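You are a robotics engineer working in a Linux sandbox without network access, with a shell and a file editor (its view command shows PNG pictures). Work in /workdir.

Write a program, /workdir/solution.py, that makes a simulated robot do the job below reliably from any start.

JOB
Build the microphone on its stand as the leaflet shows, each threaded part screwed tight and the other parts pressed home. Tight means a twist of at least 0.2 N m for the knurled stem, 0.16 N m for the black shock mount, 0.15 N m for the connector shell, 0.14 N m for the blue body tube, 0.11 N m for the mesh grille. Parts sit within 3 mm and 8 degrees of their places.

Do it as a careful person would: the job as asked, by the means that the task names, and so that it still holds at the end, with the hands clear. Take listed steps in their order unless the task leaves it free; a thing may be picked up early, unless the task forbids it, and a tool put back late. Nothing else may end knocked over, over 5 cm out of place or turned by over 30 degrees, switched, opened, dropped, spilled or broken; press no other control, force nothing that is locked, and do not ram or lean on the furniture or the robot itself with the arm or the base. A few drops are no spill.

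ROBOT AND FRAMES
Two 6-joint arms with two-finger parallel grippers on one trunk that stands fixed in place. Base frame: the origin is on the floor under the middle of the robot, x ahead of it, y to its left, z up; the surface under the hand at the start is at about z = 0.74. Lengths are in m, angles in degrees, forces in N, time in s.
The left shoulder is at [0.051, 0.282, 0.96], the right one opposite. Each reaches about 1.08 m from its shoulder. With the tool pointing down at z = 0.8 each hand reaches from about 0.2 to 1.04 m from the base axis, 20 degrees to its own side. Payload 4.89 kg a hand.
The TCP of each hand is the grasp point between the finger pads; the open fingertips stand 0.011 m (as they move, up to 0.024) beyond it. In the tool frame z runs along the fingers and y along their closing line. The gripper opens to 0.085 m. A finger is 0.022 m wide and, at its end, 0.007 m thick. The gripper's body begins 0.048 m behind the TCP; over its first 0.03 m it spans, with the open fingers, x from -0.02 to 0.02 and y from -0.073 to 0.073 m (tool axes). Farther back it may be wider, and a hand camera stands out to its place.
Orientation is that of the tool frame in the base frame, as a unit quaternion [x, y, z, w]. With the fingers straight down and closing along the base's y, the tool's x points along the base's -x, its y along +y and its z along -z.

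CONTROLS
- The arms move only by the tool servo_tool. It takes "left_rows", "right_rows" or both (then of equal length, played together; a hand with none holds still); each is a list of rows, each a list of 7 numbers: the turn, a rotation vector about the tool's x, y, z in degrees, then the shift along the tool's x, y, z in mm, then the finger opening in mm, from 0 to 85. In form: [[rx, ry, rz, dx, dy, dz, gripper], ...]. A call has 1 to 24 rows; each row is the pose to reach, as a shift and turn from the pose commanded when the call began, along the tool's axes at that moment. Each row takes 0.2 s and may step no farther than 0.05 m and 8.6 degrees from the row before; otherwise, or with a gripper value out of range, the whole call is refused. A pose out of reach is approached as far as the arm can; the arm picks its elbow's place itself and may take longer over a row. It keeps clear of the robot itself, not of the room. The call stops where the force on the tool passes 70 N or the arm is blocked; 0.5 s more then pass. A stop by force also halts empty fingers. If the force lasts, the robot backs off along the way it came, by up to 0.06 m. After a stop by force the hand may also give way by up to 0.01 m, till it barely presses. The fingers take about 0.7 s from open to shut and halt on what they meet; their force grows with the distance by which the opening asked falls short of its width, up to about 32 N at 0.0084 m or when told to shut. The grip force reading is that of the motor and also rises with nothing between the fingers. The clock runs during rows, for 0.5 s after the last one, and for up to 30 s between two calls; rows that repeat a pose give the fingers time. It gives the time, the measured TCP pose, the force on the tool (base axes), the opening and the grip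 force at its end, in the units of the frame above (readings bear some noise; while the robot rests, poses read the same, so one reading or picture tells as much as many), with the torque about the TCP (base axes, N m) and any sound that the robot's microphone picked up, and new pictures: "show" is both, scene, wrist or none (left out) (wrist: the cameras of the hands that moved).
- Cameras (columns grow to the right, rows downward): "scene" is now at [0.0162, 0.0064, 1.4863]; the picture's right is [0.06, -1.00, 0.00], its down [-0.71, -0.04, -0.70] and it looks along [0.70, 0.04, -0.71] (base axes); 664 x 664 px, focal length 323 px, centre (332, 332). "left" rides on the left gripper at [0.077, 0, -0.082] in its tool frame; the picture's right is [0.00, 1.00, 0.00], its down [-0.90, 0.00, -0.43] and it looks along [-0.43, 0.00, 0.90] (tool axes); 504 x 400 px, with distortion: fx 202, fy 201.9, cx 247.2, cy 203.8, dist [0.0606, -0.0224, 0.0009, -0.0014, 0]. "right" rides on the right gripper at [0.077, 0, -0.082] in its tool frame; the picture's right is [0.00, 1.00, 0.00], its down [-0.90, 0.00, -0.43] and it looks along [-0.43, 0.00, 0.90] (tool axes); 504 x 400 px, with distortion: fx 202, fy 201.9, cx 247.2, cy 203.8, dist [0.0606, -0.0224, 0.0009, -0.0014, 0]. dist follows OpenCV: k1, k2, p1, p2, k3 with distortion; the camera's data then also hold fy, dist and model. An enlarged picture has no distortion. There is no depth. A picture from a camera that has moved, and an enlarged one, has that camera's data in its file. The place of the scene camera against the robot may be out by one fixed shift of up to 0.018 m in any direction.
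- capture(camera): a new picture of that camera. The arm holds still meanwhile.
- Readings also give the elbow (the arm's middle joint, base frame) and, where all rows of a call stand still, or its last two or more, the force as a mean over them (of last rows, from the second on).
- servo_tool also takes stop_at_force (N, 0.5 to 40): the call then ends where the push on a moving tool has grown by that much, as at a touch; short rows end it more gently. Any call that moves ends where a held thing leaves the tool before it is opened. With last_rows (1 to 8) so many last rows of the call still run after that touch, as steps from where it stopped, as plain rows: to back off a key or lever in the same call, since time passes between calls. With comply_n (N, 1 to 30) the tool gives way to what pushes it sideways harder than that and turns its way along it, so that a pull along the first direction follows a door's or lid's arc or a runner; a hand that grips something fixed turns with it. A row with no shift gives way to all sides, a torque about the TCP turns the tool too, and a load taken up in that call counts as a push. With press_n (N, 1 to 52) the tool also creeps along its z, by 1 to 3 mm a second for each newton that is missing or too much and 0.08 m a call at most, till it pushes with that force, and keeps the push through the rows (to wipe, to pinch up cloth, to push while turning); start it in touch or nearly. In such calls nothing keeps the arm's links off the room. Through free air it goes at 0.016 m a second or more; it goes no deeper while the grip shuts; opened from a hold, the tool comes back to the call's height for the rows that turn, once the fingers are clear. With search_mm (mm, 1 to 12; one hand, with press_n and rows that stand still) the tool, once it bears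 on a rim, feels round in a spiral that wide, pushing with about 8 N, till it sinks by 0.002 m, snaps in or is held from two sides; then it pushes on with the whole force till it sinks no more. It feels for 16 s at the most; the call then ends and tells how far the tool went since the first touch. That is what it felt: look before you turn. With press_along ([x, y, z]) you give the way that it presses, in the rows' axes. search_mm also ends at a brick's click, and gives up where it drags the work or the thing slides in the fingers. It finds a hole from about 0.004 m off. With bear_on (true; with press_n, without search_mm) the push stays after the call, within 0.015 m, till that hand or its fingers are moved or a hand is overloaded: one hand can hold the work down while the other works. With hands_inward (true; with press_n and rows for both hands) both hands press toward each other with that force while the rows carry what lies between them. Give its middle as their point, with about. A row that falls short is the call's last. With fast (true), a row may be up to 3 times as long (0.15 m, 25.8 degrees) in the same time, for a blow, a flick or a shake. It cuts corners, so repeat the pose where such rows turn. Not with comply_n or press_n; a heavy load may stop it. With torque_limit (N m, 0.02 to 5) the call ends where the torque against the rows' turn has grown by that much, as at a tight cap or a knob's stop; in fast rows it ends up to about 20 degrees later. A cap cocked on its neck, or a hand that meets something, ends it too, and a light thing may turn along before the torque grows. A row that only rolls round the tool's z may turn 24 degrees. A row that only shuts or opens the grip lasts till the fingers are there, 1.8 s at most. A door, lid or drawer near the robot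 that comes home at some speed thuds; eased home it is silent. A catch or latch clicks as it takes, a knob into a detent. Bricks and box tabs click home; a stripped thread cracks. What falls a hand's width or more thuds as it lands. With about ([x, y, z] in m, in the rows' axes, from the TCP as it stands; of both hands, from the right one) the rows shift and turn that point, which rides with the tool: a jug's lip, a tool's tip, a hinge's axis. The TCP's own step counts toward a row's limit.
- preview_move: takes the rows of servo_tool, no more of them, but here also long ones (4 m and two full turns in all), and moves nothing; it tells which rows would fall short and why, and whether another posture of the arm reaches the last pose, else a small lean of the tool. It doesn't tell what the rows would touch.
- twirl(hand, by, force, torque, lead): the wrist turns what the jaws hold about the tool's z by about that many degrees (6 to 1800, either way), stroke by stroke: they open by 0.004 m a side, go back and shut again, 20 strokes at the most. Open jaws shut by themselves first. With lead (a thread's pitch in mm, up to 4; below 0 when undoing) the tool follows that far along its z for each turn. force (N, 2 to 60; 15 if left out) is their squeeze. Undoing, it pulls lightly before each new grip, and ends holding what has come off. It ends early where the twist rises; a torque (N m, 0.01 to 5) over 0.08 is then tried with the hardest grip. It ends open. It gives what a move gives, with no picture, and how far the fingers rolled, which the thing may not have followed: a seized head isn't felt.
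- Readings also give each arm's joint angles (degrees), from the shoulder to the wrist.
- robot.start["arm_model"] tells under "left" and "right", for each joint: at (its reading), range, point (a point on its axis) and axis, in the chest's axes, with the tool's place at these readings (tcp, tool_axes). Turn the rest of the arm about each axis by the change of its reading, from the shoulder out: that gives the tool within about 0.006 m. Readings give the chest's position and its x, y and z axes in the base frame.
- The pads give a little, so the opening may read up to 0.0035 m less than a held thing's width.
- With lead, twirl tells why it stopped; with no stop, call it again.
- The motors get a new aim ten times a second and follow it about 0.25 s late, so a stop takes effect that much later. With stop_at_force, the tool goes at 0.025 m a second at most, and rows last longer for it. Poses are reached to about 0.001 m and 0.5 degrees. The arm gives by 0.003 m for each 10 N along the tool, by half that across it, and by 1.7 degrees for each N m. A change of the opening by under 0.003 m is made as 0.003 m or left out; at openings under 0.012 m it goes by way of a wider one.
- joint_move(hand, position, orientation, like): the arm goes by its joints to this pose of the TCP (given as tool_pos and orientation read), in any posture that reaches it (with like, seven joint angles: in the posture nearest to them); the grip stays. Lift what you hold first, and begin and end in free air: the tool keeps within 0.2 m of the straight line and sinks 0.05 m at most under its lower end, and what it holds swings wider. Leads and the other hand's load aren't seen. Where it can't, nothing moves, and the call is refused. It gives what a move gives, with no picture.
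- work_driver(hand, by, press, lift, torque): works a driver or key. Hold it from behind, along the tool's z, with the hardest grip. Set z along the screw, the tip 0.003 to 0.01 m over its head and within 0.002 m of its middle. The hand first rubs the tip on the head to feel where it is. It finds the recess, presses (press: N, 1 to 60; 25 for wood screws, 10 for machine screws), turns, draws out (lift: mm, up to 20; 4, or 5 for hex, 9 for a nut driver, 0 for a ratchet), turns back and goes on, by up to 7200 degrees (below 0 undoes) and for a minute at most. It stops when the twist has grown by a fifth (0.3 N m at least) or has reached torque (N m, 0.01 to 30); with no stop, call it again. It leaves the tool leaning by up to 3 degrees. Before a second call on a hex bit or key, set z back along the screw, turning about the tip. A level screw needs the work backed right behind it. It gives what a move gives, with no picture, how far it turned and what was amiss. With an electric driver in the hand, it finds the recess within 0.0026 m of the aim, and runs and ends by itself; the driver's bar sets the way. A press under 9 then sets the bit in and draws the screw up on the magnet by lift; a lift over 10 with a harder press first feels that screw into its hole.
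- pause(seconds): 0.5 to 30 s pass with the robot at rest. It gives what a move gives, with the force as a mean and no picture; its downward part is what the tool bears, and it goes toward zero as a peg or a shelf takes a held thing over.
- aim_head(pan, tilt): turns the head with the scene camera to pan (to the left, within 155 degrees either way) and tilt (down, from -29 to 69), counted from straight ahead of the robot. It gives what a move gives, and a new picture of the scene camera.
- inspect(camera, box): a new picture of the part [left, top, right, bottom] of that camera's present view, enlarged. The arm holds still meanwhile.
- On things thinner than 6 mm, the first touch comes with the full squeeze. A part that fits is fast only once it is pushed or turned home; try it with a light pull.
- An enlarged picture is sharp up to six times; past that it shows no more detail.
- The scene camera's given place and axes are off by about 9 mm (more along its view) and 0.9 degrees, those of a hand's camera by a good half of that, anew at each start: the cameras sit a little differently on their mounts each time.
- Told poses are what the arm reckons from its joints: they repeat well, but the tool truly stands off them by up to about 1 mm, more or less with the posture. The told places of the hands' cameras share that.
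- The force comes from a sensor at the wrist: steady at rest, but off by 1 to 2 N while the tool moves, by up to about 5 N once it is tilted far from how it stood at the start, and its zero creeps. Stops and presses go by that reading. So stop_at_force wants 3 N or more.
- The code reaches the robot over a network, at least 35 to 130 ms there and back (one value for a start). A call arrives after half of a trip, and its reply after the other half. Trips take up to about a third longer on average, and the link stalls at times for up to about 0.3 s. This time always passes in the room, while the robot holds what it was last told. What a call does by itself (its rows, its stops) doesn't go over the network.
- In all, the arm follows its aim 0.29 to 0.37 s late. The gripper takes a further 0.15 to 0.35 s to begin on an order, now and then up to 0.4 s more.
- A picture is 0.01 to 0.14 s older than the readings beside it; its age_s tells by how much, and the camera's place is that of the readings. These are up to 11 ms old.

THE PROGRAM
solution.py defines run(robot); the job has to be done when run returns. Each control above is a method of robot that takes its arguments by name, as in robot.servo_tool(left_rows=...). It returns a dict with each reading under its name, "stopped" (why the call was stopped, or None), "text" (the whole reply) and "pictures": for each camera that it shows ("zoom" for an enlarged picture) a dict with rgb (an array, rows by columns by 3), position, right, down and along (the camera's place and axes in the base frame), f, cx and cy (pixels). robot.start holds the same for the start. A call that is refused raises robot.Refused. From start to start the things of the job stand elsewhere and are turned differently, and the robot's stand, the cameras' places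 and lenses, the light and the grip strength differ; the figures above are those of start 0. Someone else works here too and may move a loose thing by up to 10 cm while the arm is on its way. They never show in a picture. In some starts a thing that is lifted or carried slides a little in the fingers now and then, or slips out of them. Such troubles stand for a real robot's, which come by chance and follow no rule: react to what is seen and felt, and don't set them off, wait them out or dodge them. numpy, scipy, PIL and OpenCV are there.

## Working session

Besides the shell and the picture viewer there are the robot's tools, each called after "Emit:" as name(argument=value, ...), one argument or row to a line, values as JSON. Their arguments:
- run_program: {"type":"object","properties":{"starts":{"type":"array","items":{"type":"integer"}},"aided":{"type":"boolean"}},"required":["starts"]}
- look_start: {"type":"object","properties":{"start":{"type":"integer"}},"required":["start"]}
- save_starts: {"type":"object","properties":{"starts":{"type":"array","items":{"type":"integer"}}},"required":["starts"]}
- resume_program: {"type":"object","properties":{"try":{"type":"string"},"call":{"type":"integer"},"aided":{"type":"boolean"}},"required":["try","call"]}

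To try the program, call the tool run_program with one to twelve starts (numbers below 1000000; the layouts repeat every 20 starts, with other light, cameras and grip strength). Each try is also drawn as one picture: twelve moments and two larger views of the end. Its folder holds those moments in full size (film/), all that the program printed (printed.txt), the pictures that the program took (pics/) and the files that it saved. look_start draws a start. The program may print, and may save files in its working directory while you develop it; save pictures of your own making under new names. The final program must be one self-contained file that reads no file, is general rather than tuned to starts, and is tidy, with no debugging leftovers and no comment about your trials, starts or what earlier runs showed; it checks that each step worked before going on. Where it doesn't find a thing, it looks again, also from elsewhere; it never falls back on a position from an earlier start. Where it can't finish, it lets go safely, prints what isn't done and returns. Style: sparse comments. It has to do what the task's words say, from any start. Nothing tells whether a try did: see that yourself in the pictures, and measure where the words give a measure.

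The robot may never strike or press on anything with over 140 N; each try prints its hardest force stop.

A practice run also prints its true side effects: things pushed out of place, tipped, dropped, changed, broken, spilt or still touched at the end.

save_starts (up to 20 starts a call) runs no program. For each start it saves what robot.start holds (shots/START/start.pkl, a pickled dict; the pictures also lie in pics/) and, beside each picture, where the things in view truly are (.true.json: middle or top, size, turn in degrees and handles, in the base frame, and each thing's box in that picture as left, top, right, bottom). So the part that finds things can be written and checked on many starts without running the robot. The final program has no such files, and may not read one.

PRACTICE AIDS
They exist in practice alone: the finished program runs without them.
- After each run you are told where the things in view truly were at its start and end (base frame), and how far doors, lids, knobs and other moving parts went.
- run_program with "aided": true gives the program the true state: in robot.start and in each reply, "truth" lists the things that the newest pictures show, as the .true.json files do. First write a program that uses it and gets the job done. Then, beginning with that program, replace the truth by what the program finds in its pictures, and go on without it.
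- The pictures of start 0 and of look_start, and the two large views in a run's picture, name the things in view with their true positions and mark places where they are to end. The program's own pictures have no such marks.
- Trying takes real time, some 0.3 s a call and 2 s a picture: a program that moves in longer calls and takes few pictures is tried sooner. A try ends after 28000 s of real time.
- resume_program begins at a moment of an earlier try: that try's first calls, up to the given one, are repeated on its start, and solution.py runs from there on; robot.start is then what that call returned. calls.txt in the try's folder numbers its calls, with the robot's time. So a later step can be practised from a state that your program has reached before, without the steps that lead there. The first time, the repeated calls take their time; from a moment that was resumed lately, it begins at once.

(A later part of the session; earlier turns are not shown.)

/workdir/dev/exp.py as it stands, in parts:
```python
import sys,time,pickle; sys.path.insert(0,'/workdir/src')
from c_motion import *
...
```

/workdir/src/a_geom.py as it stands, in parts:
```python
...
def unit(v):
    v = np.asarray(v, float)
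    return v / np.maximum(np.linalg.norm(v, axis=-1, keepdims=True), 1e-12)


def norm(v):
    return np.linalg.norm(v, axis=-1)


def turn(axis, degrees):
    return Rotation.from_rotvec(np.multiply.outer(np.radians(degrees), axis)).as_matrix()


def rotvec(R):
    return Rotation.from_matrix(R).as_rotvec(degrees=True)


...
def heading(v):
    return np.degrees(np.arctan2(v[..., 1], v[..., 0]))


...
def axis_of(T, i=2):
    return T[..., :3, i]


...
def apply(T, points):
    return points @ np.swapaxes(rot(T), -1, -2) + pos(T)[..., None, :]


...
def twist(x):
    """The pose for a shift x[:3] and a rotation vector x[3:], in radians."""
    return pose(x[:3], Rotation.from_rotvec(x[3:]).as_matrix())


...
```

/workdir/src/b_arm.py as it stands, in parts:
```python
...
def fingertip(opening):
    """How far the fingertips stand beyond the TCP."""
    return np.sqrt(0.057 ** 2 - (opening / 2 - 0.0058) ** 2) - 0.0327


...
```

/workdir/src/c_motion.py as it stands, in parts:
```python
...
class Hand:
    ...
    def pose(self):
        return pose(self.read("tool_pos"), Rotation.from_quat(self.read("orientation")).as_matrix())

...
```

View /tmp/m1.png

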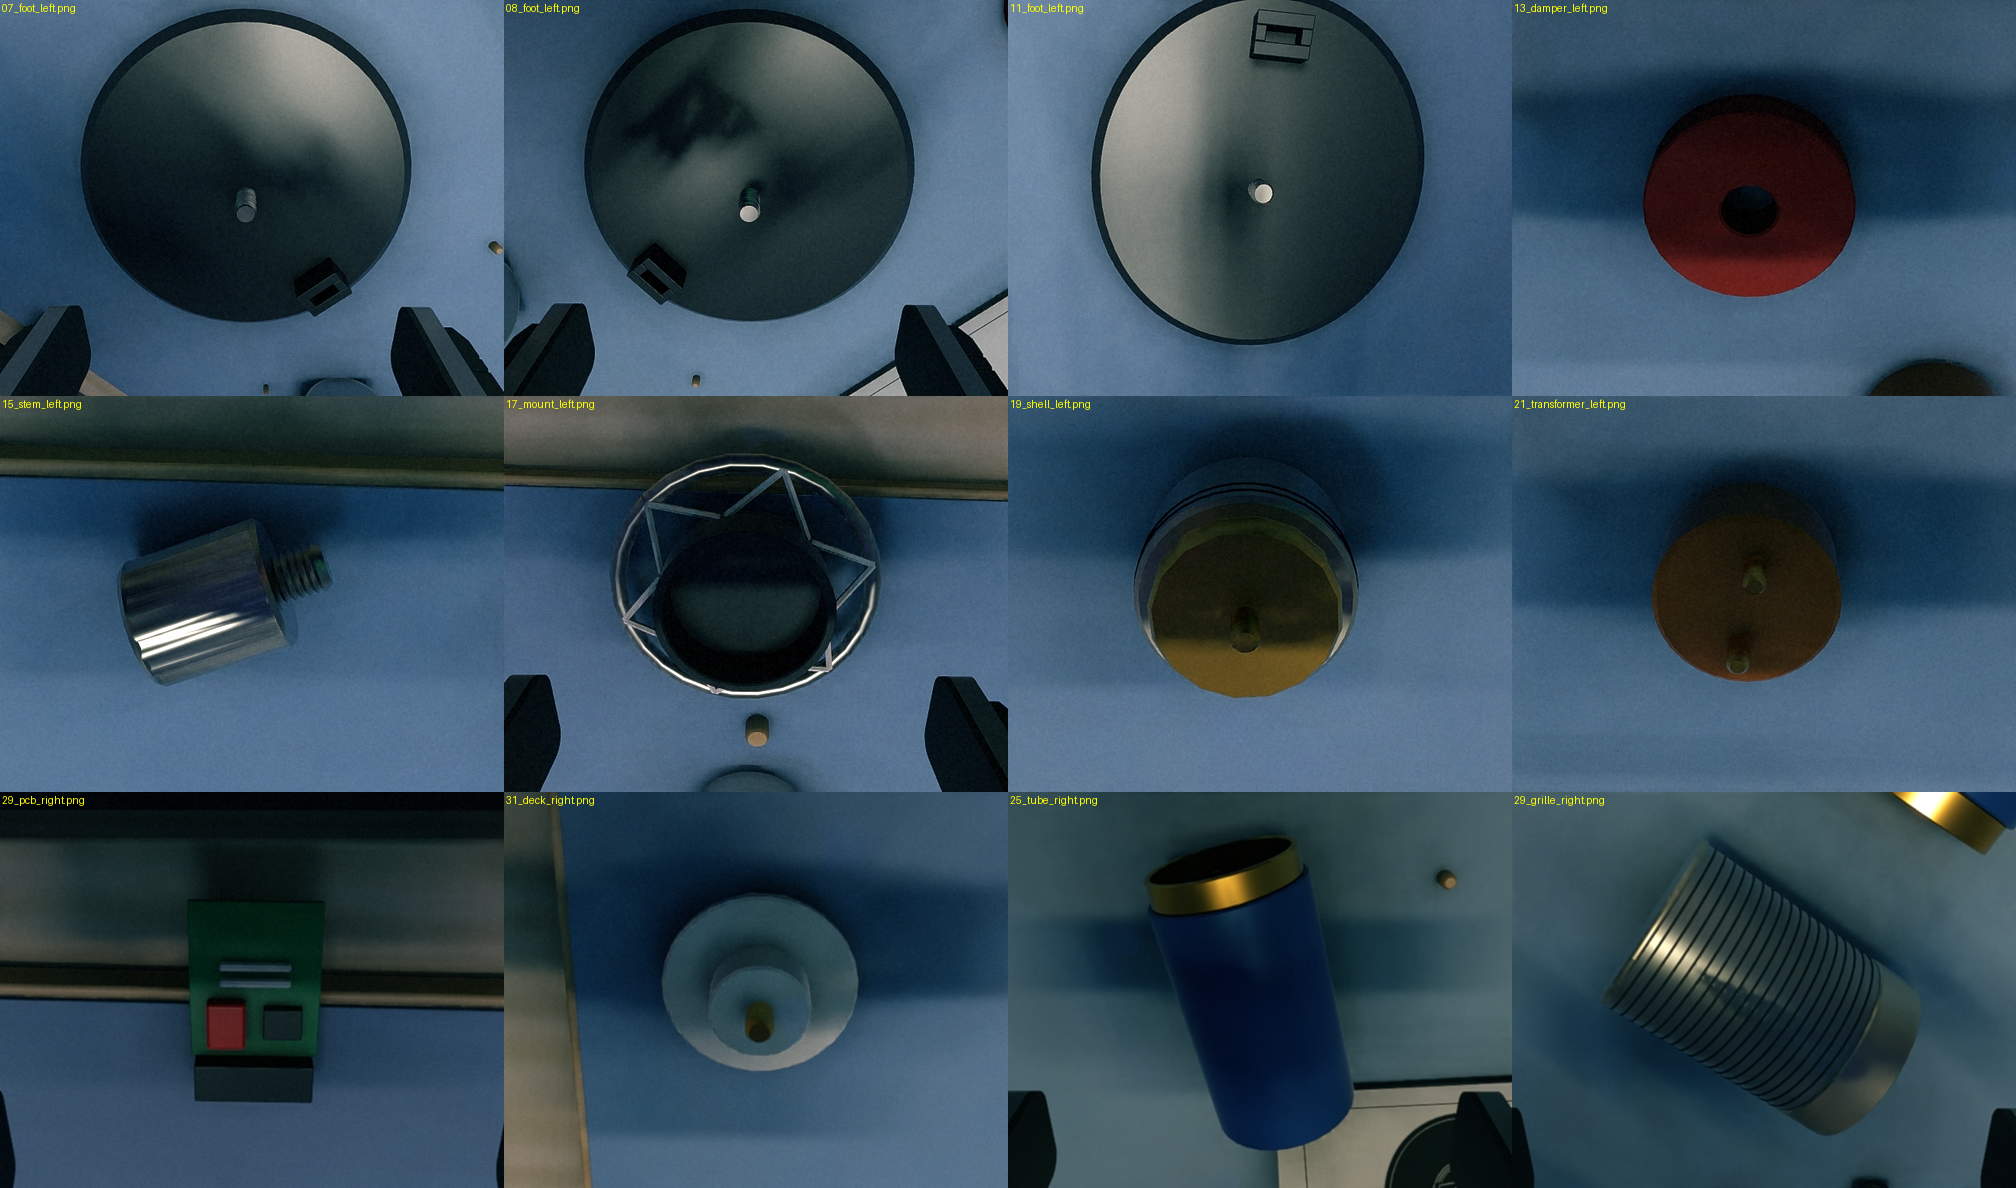

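```bash
cd /workdir; cat > /tmp/mv.py <<'E'
import pickle,numpy as np
for s in (100,102,107):
    L,T=pickle.load(open(f'/workdir/data/{s}.pkl','rb'))
    for k in T:
        c=[(i,p['truth'][k]['centre'],p['truth'][k]['yaw']) for i,p in enumerate(L) if k in p['truth']]
        if not c: continue
        d=np.linalg.norm(np.array([x[1] for x in c])-c[0][1],axis=1)
        if d.max()>0.0015: print(s,k,[(x[0],round(y*1000)) for x,y in zip(c,d)])
    print({k:v for k,v in L[7].items() if k not in('png','truth')})
E
python3 /tmp/mv.py; grep -h "truth \(tube\|grille\)" runs/0{22,23,24,30,31,32,33}*/printed.txt | head -20; python3 -c "
import pickle;s=pickle.load(open('/workdir/shots/18/start.pkl','rb'));print(s.keys())
import json;print([(t['name'],t['centre']) for t in json.load(open('/workdir/shots/18/pics/000_scene.true.json'))])" ; ls shots/18 shots/18/pics; tail -3 runs/030*/calls.txt | cut -c1-200
```

```text
{'position': array([0.6791, 0.0662, 0.9647]), 'right': array([ 7.081e-01, -7.061e-01,  7.000e-04]), 'down': array([-0.6372, -0.6386,  0.4315]), 'along': array([-0.3042, -0.3059, -0.9021]), 'f': 414.8, 'cx': 251.7, 'cy': 226.3, 'age_s': 0.022, 'tag': 'foot', 'cam': 'left', 'tool': array([[ 0.70675836,  0.70745503,  0.        ,  0.6247    ],
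       [ 0.70745503, -0.70675836,  0.        ,  0.0118    ],
       [ 0.        ,  0.        , -1.        ,  0.8829    ],
       [ 0.        ,  0.        ,  0.        ,  1.        ]]), 'width': 0.0851}
{'position': array([0.5404, 0.0577, 0.9644]), 'right': array([ 7.088e-01, -7.054e-01, -4.000e-04]), 'down': array([-0.6354, -0.6389,  0.4337]), 'along': array([-0.3062, -0.3072, -0.9011]), 'f': 412.7, 'cx': 251.7, 'cy': 225.1, 'age_s': 0.137, 'tag': 'foot', 'cam': 'left', 'tool': array([[ 0.70489969,  0.70929738, -0.00369426,  0.4859    ],
       [ 0.70929738, -0.7049077 , -0.00153694,  0.0031    ],
       [-0.00369426, -0.00153694, -0.999992  ,  0.8827    ],
       [ 0.        ,  0.        ,  0.        ,  1.        ]]), 'width': 0.0853}
{'position': array([ 0.469 , -0.1226,  0.9644]), 'right': array([ 0.005 , -1.    ,  0.0023]), 'down': array([-0.9013, -0.0035,  0.4333]), 'along': array([-0.4332, -0.0043, -0.9013]), 'f': 414.8, 'cx': 253.6, 'cy': 226.3, 'age_s': 0.068, 'tag': 'foot', 'cam': 'left', 'tool': array([[ 0.999974  ,  0.00600392, -0.00399394,  0.3919    ],
       [ 0.00599592, -0.99998   , -0.00201197, -0.1233    ],
       [-0.00400594,  0.00198797, -0.99999   ,  0.8831    ],
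       [ 0.        ,  0.        ,  0.        ,  1.        ]]), 'width': 0.0852}
   truth tube ([0.575, -0.161, 0.776], -177.0, 90, [0.749, 0.803])
   truth tube ([0.575, -0.161, 0.776], -177.0, 90, [0.749, 0.803])
   truth tube ([0.439, -0.131, 0.795], -11.0, 0, [0.752, 0.839])
   truth tube ([0.439, -0.131, 0.835], -12.0, 0, [0.792, 0.879])
   truth tube ([0.583, -0.002, 0.905], -11.0, 0, [0.862, 0.949])
   truth tube ([0.584, -0.002, 0.9], -11.0, 0, [0.856, 0.944])
   truth tube ([0.584, -0.002, 0.9], -11.0, 0, [0.856, 0.944])
   truth tube ([0.584, -0.002, 0.898], -11.0, 0, [0.855, 0.942])
   truth tube ([0.584, -0.002, 0.897], -16.0, 0, [0.854, 0.941])
   truth tube ([0.584, -0.002, 0.897], -30.0, 0, [0.853, 0.941])
   truth grille ([0.439, -0.131, 0.788], 165.0, 0, [0.752, 0.824])
   truth grille ([0.439, -0.131, 0.788], 165.0, 0, [0.752, 0.824])
   truth grille ([0.439, -0.131, 0.788], 165.0, 0, [0.752, 0.824])
dict_keys(['stopped', 'text', 't', 'left_tool_pos', 'left_orientation', 'left_force', 'left_wrist_torque', 'left_width', 'left_finger_force', 'left_joint angles', 'left_elbow', 'right_tool_pos', 'right_orientation', 'right_force', 'right_wrist_torque', 'right_width', 'right_finger_force', 'right_joint angles', 'right_elbow', 'chest position', 'chest axes', 'head pan, tilt', 'pictures', 'arm_model'])
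shots/18:
pics
start.pkl

shots/18/pics:
000_left.json
000_left.png
000_left.true.json
000_right.json
000_right.png
000_right.true.json
000_scene.json
000_scene.png
000_scene.true.json
518 1136.8 s servo_tool
519 1138.0 s servo_tool
520 1138.1 s captureTraceback (most recent call last):
  File "<string>", line 3, in <module>
    import json;print([(t['name'],t['centre']) for t in json.load(open('/workdir/shots/18/pics/000_scene.true.json'))])
                        ~^^^^^^^^
TypeError: string indices must be integers, not 'str'
```

```bash
cd /workdir; python3 -c "
import json;d=json.load(open('/workdir/shots/18/pics/000_scene.true.json'));print(d.keys())
for k in d:
  if isinstance(d[k],list) and isinstance(d[k][0],dict): print([(t['name'],t['centre']) for t in d[k]])"; grep -h "truth \(tube\|grille\|capsule\|pcb\)" runs/0{15,22,27,28,29}*/printed.txt | head -12; cat runs/037_start100/pics/*left*.json | head -30
```

```text
dict_keys(['time_s', 'things'])
[('heavy round stand foot', [0.584, -0.002, 0.772]), ('red rubber damper', [0.401, -0.035, 0.757]), ('knurled stem', [0.562, 0.279, 0.765]), ('black shock mount', [0.478, 0.254, 0.767]), ('connector shell', [0.496, 0.352, 0.774]), ('copper output transformer', [0.61, 0.348, 0.764]), ('green circuit board', [0.425, -0.35, 0.757]), ('blue body tube', [0.578, -0.161, 0.776]), ('cream capsule deck', [0.719, -0.333, 0.766]), ('gold microphone capsule', [0.58, -0.308, 0.758]), ('mesh grille', [0.632, -0.365, 0.777]), ('pop screen', [0.467, -0.301, 0.878]), ('microphone work board', [0.659, -0.002, 0.754]), ('microphone leaflet', [0.82, -0.003, 0.885])]
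   truth tube ([0.575, -0.161, 0.776], -177.0, 90, [0.749, 0.803])
   truth capsule ([0.581, -0.308, 0.758], 108.0, 95, [0.749, 0.767])
   truth grille ([0.632, -0.362, 0.777], 99.0, 90, [0.748, 0.806])
   truth capsule ([0.581, -0.308, 0.758], 108.0, 95, [0.749, 0.767])
   truth grille ([0.632, -0.362, 0.777], 99.0, 90, [0.748, 0.806])
   truth capsule ([0.581, -0.308, 0.758], 108.0, 95, [0.749, 0.767])
   truth grille ([0.632, -0.362, 0.777], 99.0, 90, [0.748, 0.806])
   truth grille ([0.66, -0.201, 0.777], -178.0, 90, [0.747, 0.808])
   truth grille ([0.439, -0.131, 0.788], 165.0, 0, [0.752, 0.824])
   truth capsule ([0.581, -0.308, 0.758], 108.0, 95, [0.749, 0.767])
{"position": [0.5014, 0.3074, 1.1555], "right": [0.0001, 1.0, -0.001], "down": [0.9027, 0.0003, 0.4302], "along": [0.4302, -0.0009, -0.9027], "f": 202.0, "cx": 247.2, "cy": 203.8, "fy": 201.9, "dist": [0.0606, -0.0224, 0.0009, -0.0014, 0], "model": "radial", "age_s": 0.046}{"position": [0.5015, 0.3075, 1.1554], "right": [0.0002, 1.0, -0.0013], "down": [0.9027, 0.0004, 0.4304], "along": [0.4304, -0.0012, -0.9027], "f": 202.0, "cx": 247.2, "cy": 203.8, "fy": 201.9, "dist": [0.0606, -0.0224, 0.0009, -0.0014, 0], "model": "radial", "age_s": 0.052}
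```

```bash
cd /workdir
cat > src/d_shapes.py <<'E'
from c_motion import *
# ---------------------------------------------------------------- what things look like

class Lathe:
    """A turned piece, given by the diameters and heights of its profile in mm."""

    def __init__(self, colour, *profile, T=np.eye(4)):
        self.colour, self.T = colour, T
        self.r, self.z = (np.array(profile, float) * [0.5 * MM, MM]).T
        self.flat = np.diff(self.z) == 0
        self.slope = np.diff(self.r) / np.where(self.flat, 1, np.diff(self.z))
        self.middle = np.array([0, 0, (self.z.min() + self.z.max()) / 2])
        self.reach = np.hypot(self.r.max(), np.ptp(self.z) / 2)

    def hit(self, eye, rays):
        """The multiple of each ray at which it first meets the piece."""
        r0, r1, z0, z1, k = self.r[:-1], self.r[1:], self.z[:-1], self.z[1:], self.slope
        dz, dd, de = rays[:, 2:], np.sum(rays[:, :2] ** 2, 1, keepdims=True), rays[:, :2] @ eye[:2, None]
        a, b = r0 + k * (eye[2] - z0), k * dz
        A, B, C = dd - b * b, de - a * b, eye[:2] @ eye[:2] - a * a
        with np.errstate(all="ignore"):
            t = (z0 - eye[2]) / dz
            rho = np.sqrt(eye[:2] @ eye[:2] + 2 * t * de + t * t * dd)
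            best = np.where(self.flat & (t > 0) & ((rho - r0) * (rho - r1) <= 0), t, np.inf)
            for sign in (-1, 1):
                t = (-B + sign * np.sqrt(B * B - A * C)) / A
                z = eye[2] + t * dz
                best = np.where(~self.flat & (t > 0) & (t < best) & ((z - z0) * (z - z1) <= 0), t, best)
        return best.min(axis=1)

    def edges(self, eye, spacing):
        """Points on the rims and the outline, with the direction of the edge at each."""
        out = []
        for r, z in sorted(set(zip(self.r, self.z))):
            n = max(8, int(2 * np.pi * r / spacing))
            ring = turn(EZ, np.arange(n) * 360 / n)
            if r > 0:
                out.append(np.hstack([ring[:, :, 0] * r + EZ * z, ring[:, :, 1]]))
        for i in np.flatnonzero(~self.flat):
            c = (self.r[i] + self.slope[i] * (eye[2] - self.z[i])) / max(norm(eye[:2]), 1e-9)
            for sign in (-1, 1) if abs(c) < 1 else ():
                way = turn(EZ, heading(eye) + sign * np.degrees(np.arccos(c)))[:, 0]
                out.append(segment(*(way * self.r[j] + EZ * self.z[j] for j in (i, i + 1)), spacing))
        return np.vstack(out)

    def hull(self):
        ring = turn(EZ, np.arange(0, 360, 15))[:, :, 0]
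        return (ring[:, None] * self.r[:, None] + EZ * self.z[:, None]).reshape(-1, 3)


class Box:
    """A block, given by its size and its middle in mm."""

    def __init__(self, colour, size, middle=(0, 0, 0), T=np.eye(4)):
        self.colour, self.T = colour, T
        self.half, self.middle = np.array(size) * MM / 2, np.array(middle) * MM
        self.reach = norm(self.half)

    def hit(self, eye, rays):
        with np.errstate(all="ignore"):
            a, b = ((self.middle + sign * self.half - eye) / rays for sign in (-1, 1))
        near, far = np.minimum(a, b).max(axis=1), np.maximum(a, b).min(axis=1)
        return np.where((near <= far) & (near > 0), near, np.inf)

    def edges(self, eye, spacing):
        corners = self.hull()
        return np.vstack([segment(corners[i], corners[i | bit], spacing)
                          for i in range(8) for bit in (1, 2, 4) if not i & bit])

    def hull(self):
        return self.middle + self.half * [(x, y, z) for x in (-1, 1) for y in (-1, 1) for z in (-1, 1)]


def segment(a, b, spacing):
    n = int(norm(b - a) / spacing + 0.3)
    s = (np.arange(n)[:, None] + 0.5) / max(n, 1)
    return np.hstack([a + s * (b - a), np.tile(unit(b - a), (n, 1))])


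def rod(colour, diameter, bottom, top, x=0, y=0):
    return Lathe(colour, (0, bottom), (diameter, bottom), (diameter, top), (0, top), T=pose([x * MM, y * MM, 0]))


def facing(z):
    """The frame of a disc that stands on edge at a height in mm, with its faces along y."""
    return pose([0, 0, z * MM], turn(EX, -90))


def slotted(colour, size, slot, middle):
    """Four walls round an upright slot."""
    (a, b, h), (c, d), (x, y, z) = size, slot, middle
    return ([Box(colour, (a, (b - d) / 2, h), (x, y + s * (b + d) / 4, z)) for s in (-1, 1)]
            + [Box(colour, ((a - c) / 2, d, h), (x + s * (a + c) / 4, y, z)) for s in (-1, 1)])


def first_hit(placed, eye, rays):
    """For rays from an eye, the multiple at which each first meets one of the placed pieces, and which."""
    best, which = np.full(len(rays), np.inf), np.full(len(rays), -1)
    ways = unit(rays)
    for i, (piece, T) in enumerate(placed):
        to = pos(T) + rot(T) @ piece.middle - eye
        near = np.flatnonzero(to @ to - (ways @ to) ** 2 < piece.reach ** 2)
        if len(near):
            t = piece.hit((eye - pos(T)) @ rot(T), rays[near] @ rot(T))
            which[near[t < best[near]]] = i
            best[near] = np.minimum(best[near], t)
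    return best, which
E
cat > src/e_parts.py <<'E'
from d_shapes import *
# ---------------------------------------------------------------- the things of the job

BOARD = 0.752
BOARD_HALF = np.array([0.4, 0.265])
HOLDER = np.array([300, -190])
SOCKET = 63
LEAFLET = pose([0, 0.162, 0.133], turn(EX, -36))

PIECES = {
    "bench": [Box("board", (800, 530, 12), (0, 0, -6)), Box("paper", (420, 3, 325), T=LEAFLET)]
    + slotted("black", (26, 16, 15), (17, 6), (*HOLDER, 7.5)),
    "foot": [Lathe("dark", (0, 0), (164, 0), (164, 14), (156, 20), (0, 20)), rod("steel", 9.5, 20, 41)]
    + slotted("dark", (28, 18, 17), (17, 6), (0, -SOCKET, 28.5)),
    "damper": [Lathe("red", (10.5, 0), (42, 0), (42, 10), (10.5, 10), (10.5, 0))],
    "stem": [rod("steel", 26, 0, 28), rod("steel", 9.5, 28, 38)],
    "mount": [Lathe("black", (0, 10), (54, 10), (54, 31), (49, 31), (49, 12), (0, 12)),
              Lathe("steel", (82, 12), (92, 12)), rod("black", 24, 0, 10)],
    "shell": [rod("steel", 48, 0, 28), Lathe("gold", (40.5, 28), (40.5, 35), (6, 35), (6, 44), (0, 44))],
    "transformer": [rod("copper", 34, 0, 16), rod("gold", 4, 16, 25, x=-8), rod("gold", 4, 16, 25, x=8)],
    "board": [Box("dark", (28, 11, 11), (0, 0, 5.5)), Box("green", (30, 2, 38), (0, 0, 30))],
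    "tube": [Lathe("blue", (41, 80), (41, 0), (48, 0), (48, 80), (44.3, 80)),
             Lathe("gold", (44.3, 80), (44.3, 87), (41, 87), (41, 80))],
    "deck": [Lathe("cream", (0, 0), (40.3, 0), (40.3, 6), (44, 6), (44, 8.5), (22, 8.5), (22, 20), (0, 20)),
             rod("gold", 6, 20, 28)],
    "capsule": [rod("black", 14, 0, 11),
                Lathe("gold", (0, -4.5), (32, -4.5), (32, 4.5), (0, 4.5), T=facing(26)),
                *(Lathe("cream", (21.5, y), (26.5, y), T=facing(26)) for y in (-4.8, 4.8))],
    "grille": [Lathe("steel", (46, 70), (46, 0), (51, 0), (51, 14), (50, 14), (50, 72), (0, 72))],
    "pop": [Box("steel", (16, 5, 14), (0, 0, 7)), Box("black", (22, 14, 15), (0, 0, 21.5)), rod("black", 10, 29, 162),
            Lathe("black", (76, -6), (88, -6), (88, 6), (76, 6), (76, -6), T=facing(204)),
            Lathe("black", (0, 0), (76, 0), T=facing(204))],
}
PIECES["pcb"] = PIECES.pop("board")
E
cat > src/f_vision.py <<'E'
from e_parts import *
# ---------------------------------------------------------------- seeing

BINS = 8


class Model:
    """Pieces that make a rigid thing, and its pose if that is known."""

    def __init__(self, pieces, T=None):
        self.pieces, self.T = [(piece, piece.T) for piece in pieces], T
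        self.hull = np.vstack([apply(piece.T, piece.hull()) for piece in pieces])
        self.middle = (self.hull.min(axis=0) + self.hull.max(axis=0)) / 2
        self.reach = norm(self.hull - self.middle).max()

    def placed(self, T=None):
        T = self.T if T is None else T
        return [(piece, T @ P) for piece, P in self.pieces]

    def centre(self, T=None):
        return apply(self.T if T is None else T, self.middle[None])[..., 0, :]


class Eye:
    """A camera, with the pose by which it truly sits off its given place."""

    def __init__(self, name):
        self.name, self.fix = name, np.eye(4)


class View:
    """An undistorted picture, and the pieces that may stand between its camera and a thing."""

    def __init__(self, picture, eye, blockers=()):
        axes = np.column_stack([picture[key] for key in ("right", "down", "along")])
        self.told = pose(picture["position"], Rotation.from_matrix(axes).as_matrix())
        self.eye, self.blockers, self.jitter = eye, list(blockers), np.eye(4)
        self.f, self.c = picture["f"], np.array([picture["cx"], picture["cy"]]) - 0.5
        self.rgb = cv2.GaussianBlur(np.asarray(picture["rgb"], np.float32), (0, 0), 1.1)
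        self.size = np.array(self.rgb.shape[1::-1])
        self.slopes = np.dstack([cv2.Scharr(image, -1, *way, scale=1 / 32) for image in
                                 (self.rgb, cv2.GaussianBlur(self.rgb, (0, 0), 3.5)) for way in ((1, 0), (0, 1))])
        self.noise = max(np.median(norm(self.slopes[::3, ::3, :3])), 0.25)
        self._maps = {}

    @property
    def T(self):
        return self.told @ self.eye.fix @ self.jitter

    def project(self, points):
        q = (points - pos(self.T)) @ rot(self.T)
        return q[..., :2] / np.maximum(q[..., 2:], 1e-6) * self.f + self.c

    def rays(self, uv):
        return np.append((uv - self.c) / self.f, np.ones_like(uv[..., :1]), axis=-1) @ rot(self.T).T

    def shows(self, points, margin=3):
        uv = self.project(points)
        return np.all((uv > margin) & (uv < self.size - 1 - margin), axis=-1)

    def pixel(self, point):
        """The width that a pixel covers at a point."""
        return max((point - pos(self.T)) @ axis_of(self.T), 0.02) / self.f

    def edges(self, model, T, spacing, others=()):
        """The model's edge points that nothing hides, and their normals in the picture."""
        eye, placed = pos(self.T), model.placed(T)
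        found = [piece.edges((eye - pos(P)) @ rot(P), spacing) for piece, P in placed]
        points = np.vstack([apply(P, e[:, :3]) for e, (_, P) in zip(found, placed)])
        ways = np.vstack([e[:, 3:] @ rot(P).T for e, (_, P) in zip(found, placed)])
        along = (self.project(points + ways * 1e-4) - self.project(points)) * 1e4
        rays = points - eye
        seen = first_hit(placed + list(others), eye, rays)[0] > 1 - 0.4 * MM / norm(rays)
        seen &= norm(along) * norm(rays) / self.f > 0.3
        return points[seen], unit(along[seen])[:, ::-1] * [1, -1]

    def strength(self, slopes, nx, ny):
        """How much sharper than shading and noise the picture changes along a direction."""
        def size(i, x, y):
            g = slopes[..., i:i + 3] * x + slopes[..., i + 3:i + 6] * y
            return np.sqrt(np.einsum("...i,...i", g, g))
        across = size(0, nx, ny)
        return across, np.maximum(across - 0.7 * size(0, -ny, nx) - size(6, nx, ny) - 0.7 * self.noise, 0)

    def saturate(self, strength):
        return strength / (strength + 1.5 * self.noise)

    def maps(self, cell):
        """For each direction, the best edge near each cell of the picture."""
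        if 1 not in self._maps:
            angles = np.arange(BINS, dtype=np.float32) * np.float32(np.pi / BINS)
            self._maps[1] = np.stack([self.saturate(self.strength(self.slopes, np.cos(a), np.sin(a))[1]) for a in angles])
        if cell not in self._maps:
            self._maps[cell] = np.stack([cv2.dilate(m, np.ones((cell | 1,) * 2))[::cell, ::cell] for m in self._maps[1]])
        return self._maps[cell]

    def peaks(self, uv, normals, span):
        """Offsets and weights of the edges that cross each normal within a span of pixels."""
        d = np.arange(-span - 1, span + 2, dtype=np.float32)
        along = normals[:, None, ::-1] * [1, -1]
        slopes = 0
        for side in (-2, 0, 2):
            at = (uv[:, None] + normals[:, None] * d[:, None] + along * side).astype(np.float32)
            slopes = slopes + np.dstack([cv2.remap(self.slopes[..., i:i + 3], at, None, cv2.INTER_LINEAR)
                                         for i in (0, 3, 6, 9)]) / 3
        across, sharp = self.strength(slopes, normals[:, 0, None, None], normals[:, 1, None, None])
        a, b, c = across[:, :-2], across[:, 1:-1], across[:, 2:]
        offsets = d[1:-1] + np.clip((c - a) / np.maximum(4 * b - 2 * a - 2 * c, 1e-6), -0.5, 0.5)
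        return offsets, self.saturate(sharp[:, 1:-1]) * (b > a) * (b >= c)


def fit(views, model, play, span=2.0 * MM, others=(), eye_play=None, frame=np.eye(3)):
    """Moves a model, and with eye_play the camera too, until its edges lie on those of the pictures.

    play gives the expected shifts (mm) and turns (degrees) along the axes of frame.
    Returns how well the edges match in each view, from 0 to 1."""
    scale = np.repeat([MM, np.pi / 180], 3)
    sigma = np.concatenate([play * scale, (eye_play or [1e-4] * 6) * scale] + [JITTER * scale] * len(views))
    total, start, fix = np.zeros(len(sigma)), model.T, views[0].eye.fix
    about = pose(model.centre(), frame)
    for view in views:
        view.jitter = np.eye(4)
    for reach in (span, span / 2, 0, 0):
        rows = []
        for i, view in enumerate(views):
            px = view.pixel(model.centre())
            spacing = max(5 * px, model.reach / 45)
            points, normals = view.edges(model, model.T, spacing, view.blockers + list(others))
            inside = view.shows(points, 5)
            points, normals = points[inside], normals[inside]
            q = (points - pos(view.T)) @ rot(view.T)
            m = np.column_stack([normals, -np.sum(normals * q[:, :2], 1) / q[:, 2]]) * view.f / q[:, 2:]
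            push = m @ rot(view.T).T
            J = np.zeros((len(points), len(sigma)))
            J[:, :6] = np.hstack([push @ frame, np.cross(points - pos(about), push) @ frame])
            J[:, 6:12] = J[:, 12 + 6 * i:18 + 6 * i] = -np.hstack([m, np.cross(q, m)])
            rows.append((view, points, normals, J, max(reach / px, 3)))
        if min(len(row[1]) for row in rows) < 10:
            return np.zeros(len(views))
        widest = int(max(row[4] for row in rows) + 1)
        offsets, weights = map(np.vstack, zip(*(v.peaks(v.project(p), n, widest) for v, p, n, _, _ in rows)))
        J = np.vstack([row[3] for row in rows]) * sigma
        spread = np.concatenate([np.full((len(row[1]), 1), row[4] / 2) for row in rows])
        x = np.zeros(len(sigma))
        for shrink in np.geomspace(1, 0.55, 8):
            near = weights * np.exp(-0.5 * ((offsets - (J @ x)[:, None]) / (spread * shrink)) ** 2)
            share = near / (near.sum(axis=1, keepdims=True) + 0.25)
            w = share.sum(axis=1) / 4
            x = np.linalg.solve(J.T @ (J * w[:, None]) + np.eye(len(x)), J.T @ np.sum(share * offsets, 1) / 4 - total)
        total += x
        step = total * sigma
        model.T = about @ twist(step[:6]) @ inv(about) @ start
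        if eye_play:
            views[0].eye.fix = fix @ twist(step[6:12])
        for i, view in enumerate(views):
            view.jitter = twist(step[12 + 6 * i:18 + 6 * i])
    match = (weights * np.exp(-0.5 * ((offsets - (J @ x)[:, None]) / 1.5) ** 2)).max(axis=1)
    return np.array([part.mean() for part in np.split(match, np.cumsum([len(row[1]) for row in rows])[:-1])])


JITTER = np.array([0.05, 0.05, 0.1, 0.01, 0.01, 0.02])
E
cat > dev/vt.py <<'E'
import sys,pickle,time,glob,json; sys.path.insert(0,'/workdir/src')
import importlib
from f_vision import *
np.set_printoptions(precision=3,suppress=True,linewidth=200)
def load(s):
    L,T=pickle.load(open(f'/workdir/data/{s}.pkl','rb'))
    for p in L: p['rgb']=cv2.imdecode(p['png'],1)
    return L,T
def fingers(tool,width):
    half,tip=width/2/MM,fingertip(width)/MM
    return [(Box('black',(26,18,70),(0,s*(half+8),tip-34)),tool) for s in (-1,1)]
def draw(view,models,others=(),gain=1.6,zoom=1):
    im=np.clip(255*(view.raw/255.)**(1/gain),0,255).astype(np.uint8)
    im=cv2.resize(im,None,fx=zoom,fy=zoom,interpolation=cv2.INTER_CUBIC)
    for m in models:
        px=view.pixel(m.centre()); P,n=view.edges(m,m.T,max(7*px/zoom,m.reach/100),view.blockers+list(others))
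        for u in view.project(P):
            u=(u+.5)*zoom-.5
            if np.abs(u).max()<5000: cv2.circle(im,tuple(np.round(u*16).astype(int)),10,(255,255,0),-1,cv2.LINE_AA,4)
    return im
def sheet(ims,cols,out='/tmp/m1.png'):
    h=max(i.shape[0] for i in ims); w=max(i.shape[1] for i in ims); rows=-(-len(ims)//cols)
    W=np.zeros((rows*h,cols*w,3),np.uint8)
    for k,i in enumerate(ims): W[k//cols*h:k//cols*h+i.shape[0],k%cols*w:k%cols*w+i.shape[1]]=i
    cv2.imwrite(out,W[...,::-1])
def mkview(p,eye):
    v=View(p,eye,fingers(p['tool'],p['width']) if p.get('tool') is not None else ()); v.raw=p['rgb']; return v
E
cat > /tmp/t1.py <<'E'
import sys; sys.path.insert(0,'/workdir/dev')
from vt import *
ims=[]
for s in (100,102,107):
  L,T=load(s)
  for cam in ('left','right'):
    eye=Eye(cam); V=[mkview(p,eye) for p in L if p['tag']=='foot' and p['cam']==cam]
    t=T['foot']; foot=Model(PIECES['foot'],pose([*t['centre'][:2],BOARD],turn(EZ,t['yaw'])))
    t0=time.time()
    for span in (12,4,2):
        q=fit(V,foot,[5,5,.1,.2,.2,3],span*MM,eye_play=[4,4,5,.6,.6,.6])
    print(s,cam,q,(pos(foot.T)-[*t['centre'][:2],BOARD])/MM,rotvec(rot(foot.T)),t['yaw'],pos(eye.fix)/MM,rotvec(rot(eye.fix)),time.time()-t0,[round(v.noise,2) for v in V])
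    print([ (pos(v.jitter)/MM).round(2) for v in V])
    if s==100: ims+=[draw(v,[foot],zoom=2) for v in V[::3]]
sheet(ims,2)
E
python3 /tmp/t1.py
```

```text
100 left [0.541 0.484 0.578 0.57  0.586 0.569] [-0.034 -0.425  0.004] [-0.117 -0.472 -5.814] -5.0 [ 1.515 -1.642  2.723] [-0.564  0.419 -0.473] 1.437551498413086 [np.float32(0.81), np.float32(0.85), np.float32(0.85), np.float32(0.81), np.float32(0.87), np.float32(0.79)]
[array([0.  , 0.01, 0.04]), array([ 0.  ,  0.02, -0.  ]), array([-0.02, -0.02, -0.02]), array([ 0.03,  0.03, -0.  ]), array([-0.02,  0.  ,  0.  ]), array([ 0.01, -0.04, -0.01])]
100 right [0.564 0.508 0.622 0.621 0.651 0.601] [ 0.175 -0.099 -0.   ] [-0.212 -0.169 -6.38 ] -5.0 [ 0.756 -2.712 -5.23 ] [-0.045 -0.598 -0.039] 1.5528504848480225 [np.float32(0.56), np.float32(0.6), np.float32(0.59), np.float32(0.55), np.float32(0.56), np.float32(0.65)]
[array([ 0.01, -0.01,  0.01]), array([-0.01, -0.  , -0.01]), array([ 0.01,  0.  , -0.02]), array([-0.  ,  0.03,  0.03]), array([-0.01, -0.03, -0.01]), array([ 0.01,  0.  , -0.01])]
102 left [0.597 0.468 0.479 0.628 0.623 0.594] [ 0.307 -0.943  0.007] [-0.62  -0.623 84.825] 83.0 [-0.694 -1.836 13.018] [ 0.639 -0.094  0.057] 1.4689619541168213 [np.float32(0.56), np.float32(0.57), np.float32(0.62), np.float32(0.57), np.float32(0.69), np.float32(0.56)]
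[array([0.03, 0.02, 0.02]), array([-0.02,  0.01, -0.01]), array([ 0.01, -0.01, -0.08]), array([-0.  ,  0.02,  0.03]), array([-0.02,  0.  ,  0.  ]), array([ 0.01, -0.04,  0.04])]
102 right [0.599 0.519 0.506 0.669 0.616 0.63 ] [ 0.278 -0.137  0.003] [-0.392 -0.354 81.382] 83.0 [-1.277 -9.387  0.58 ] [-0.491 -0.253 -0.093] 1.3247380256652832 [np.float32(0.52), np.float32(0.55), np.float32(0.55), np.float32(0.5), np.float32(0.54), np.float32(0.68)]
[array([-0.01,  0.01, -0.01]), array([-0.  , -0.  , -0.01]), array([ 0.01,  0.01, -0.03]), array([-0.01,  0.03,  0.02]), array([-0.01, -0.04,  0.01]), array([0.03, 0.  , 0.01])]
107 left [0.536 0.578 0.446 0.507 0.595 0.602] [-0.29   0.132  0.001] [ -0.791  -0.051 147.91 ] 147.0 [3.165 1.485 1.024] [ 0.169  0.025 -0.081] 1.4233810901641846 [np.float32(0.67), np.float32(0.76), np.float32(0.71), np.float32(0.75), np.float32(0.81), np.float32(0.7)]
[array([0.02, 0.03, 0.04]), array([0., 0., 0.]), array([-0.01,  0.01, -0.02]), array([ 0.01, -0.  , -0.02]), array([-0.02,  0.  ,  0.  ]), array([ 0.  , -0.03, -0.  ])]
107 right [0.662 0.562 0.535 0.565 0.602 0.646] [-0.306  0.276  0.003] [ -0.182   0.06  147.72 ] 147.0 [ 2.72  -1.743  1.   ] [-0.26  -0.411  0.237] 1.4099938869476318 [np.float32(0.38), np.float32(0.39), np.float32(0.36), np.float32(0.34), np.float32(0.37), np.float32(0.49)]
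[array([-0.01,  0.01,  0.01]), array([0.01, 0.  , 0.01]), array([0.01, 0.  , 0.02]), array([-0.  ,  0.03, -0.01]), array([-0.01, -0.04, -0.02]), array([ 0.01, -0.  , -0.02])]
```

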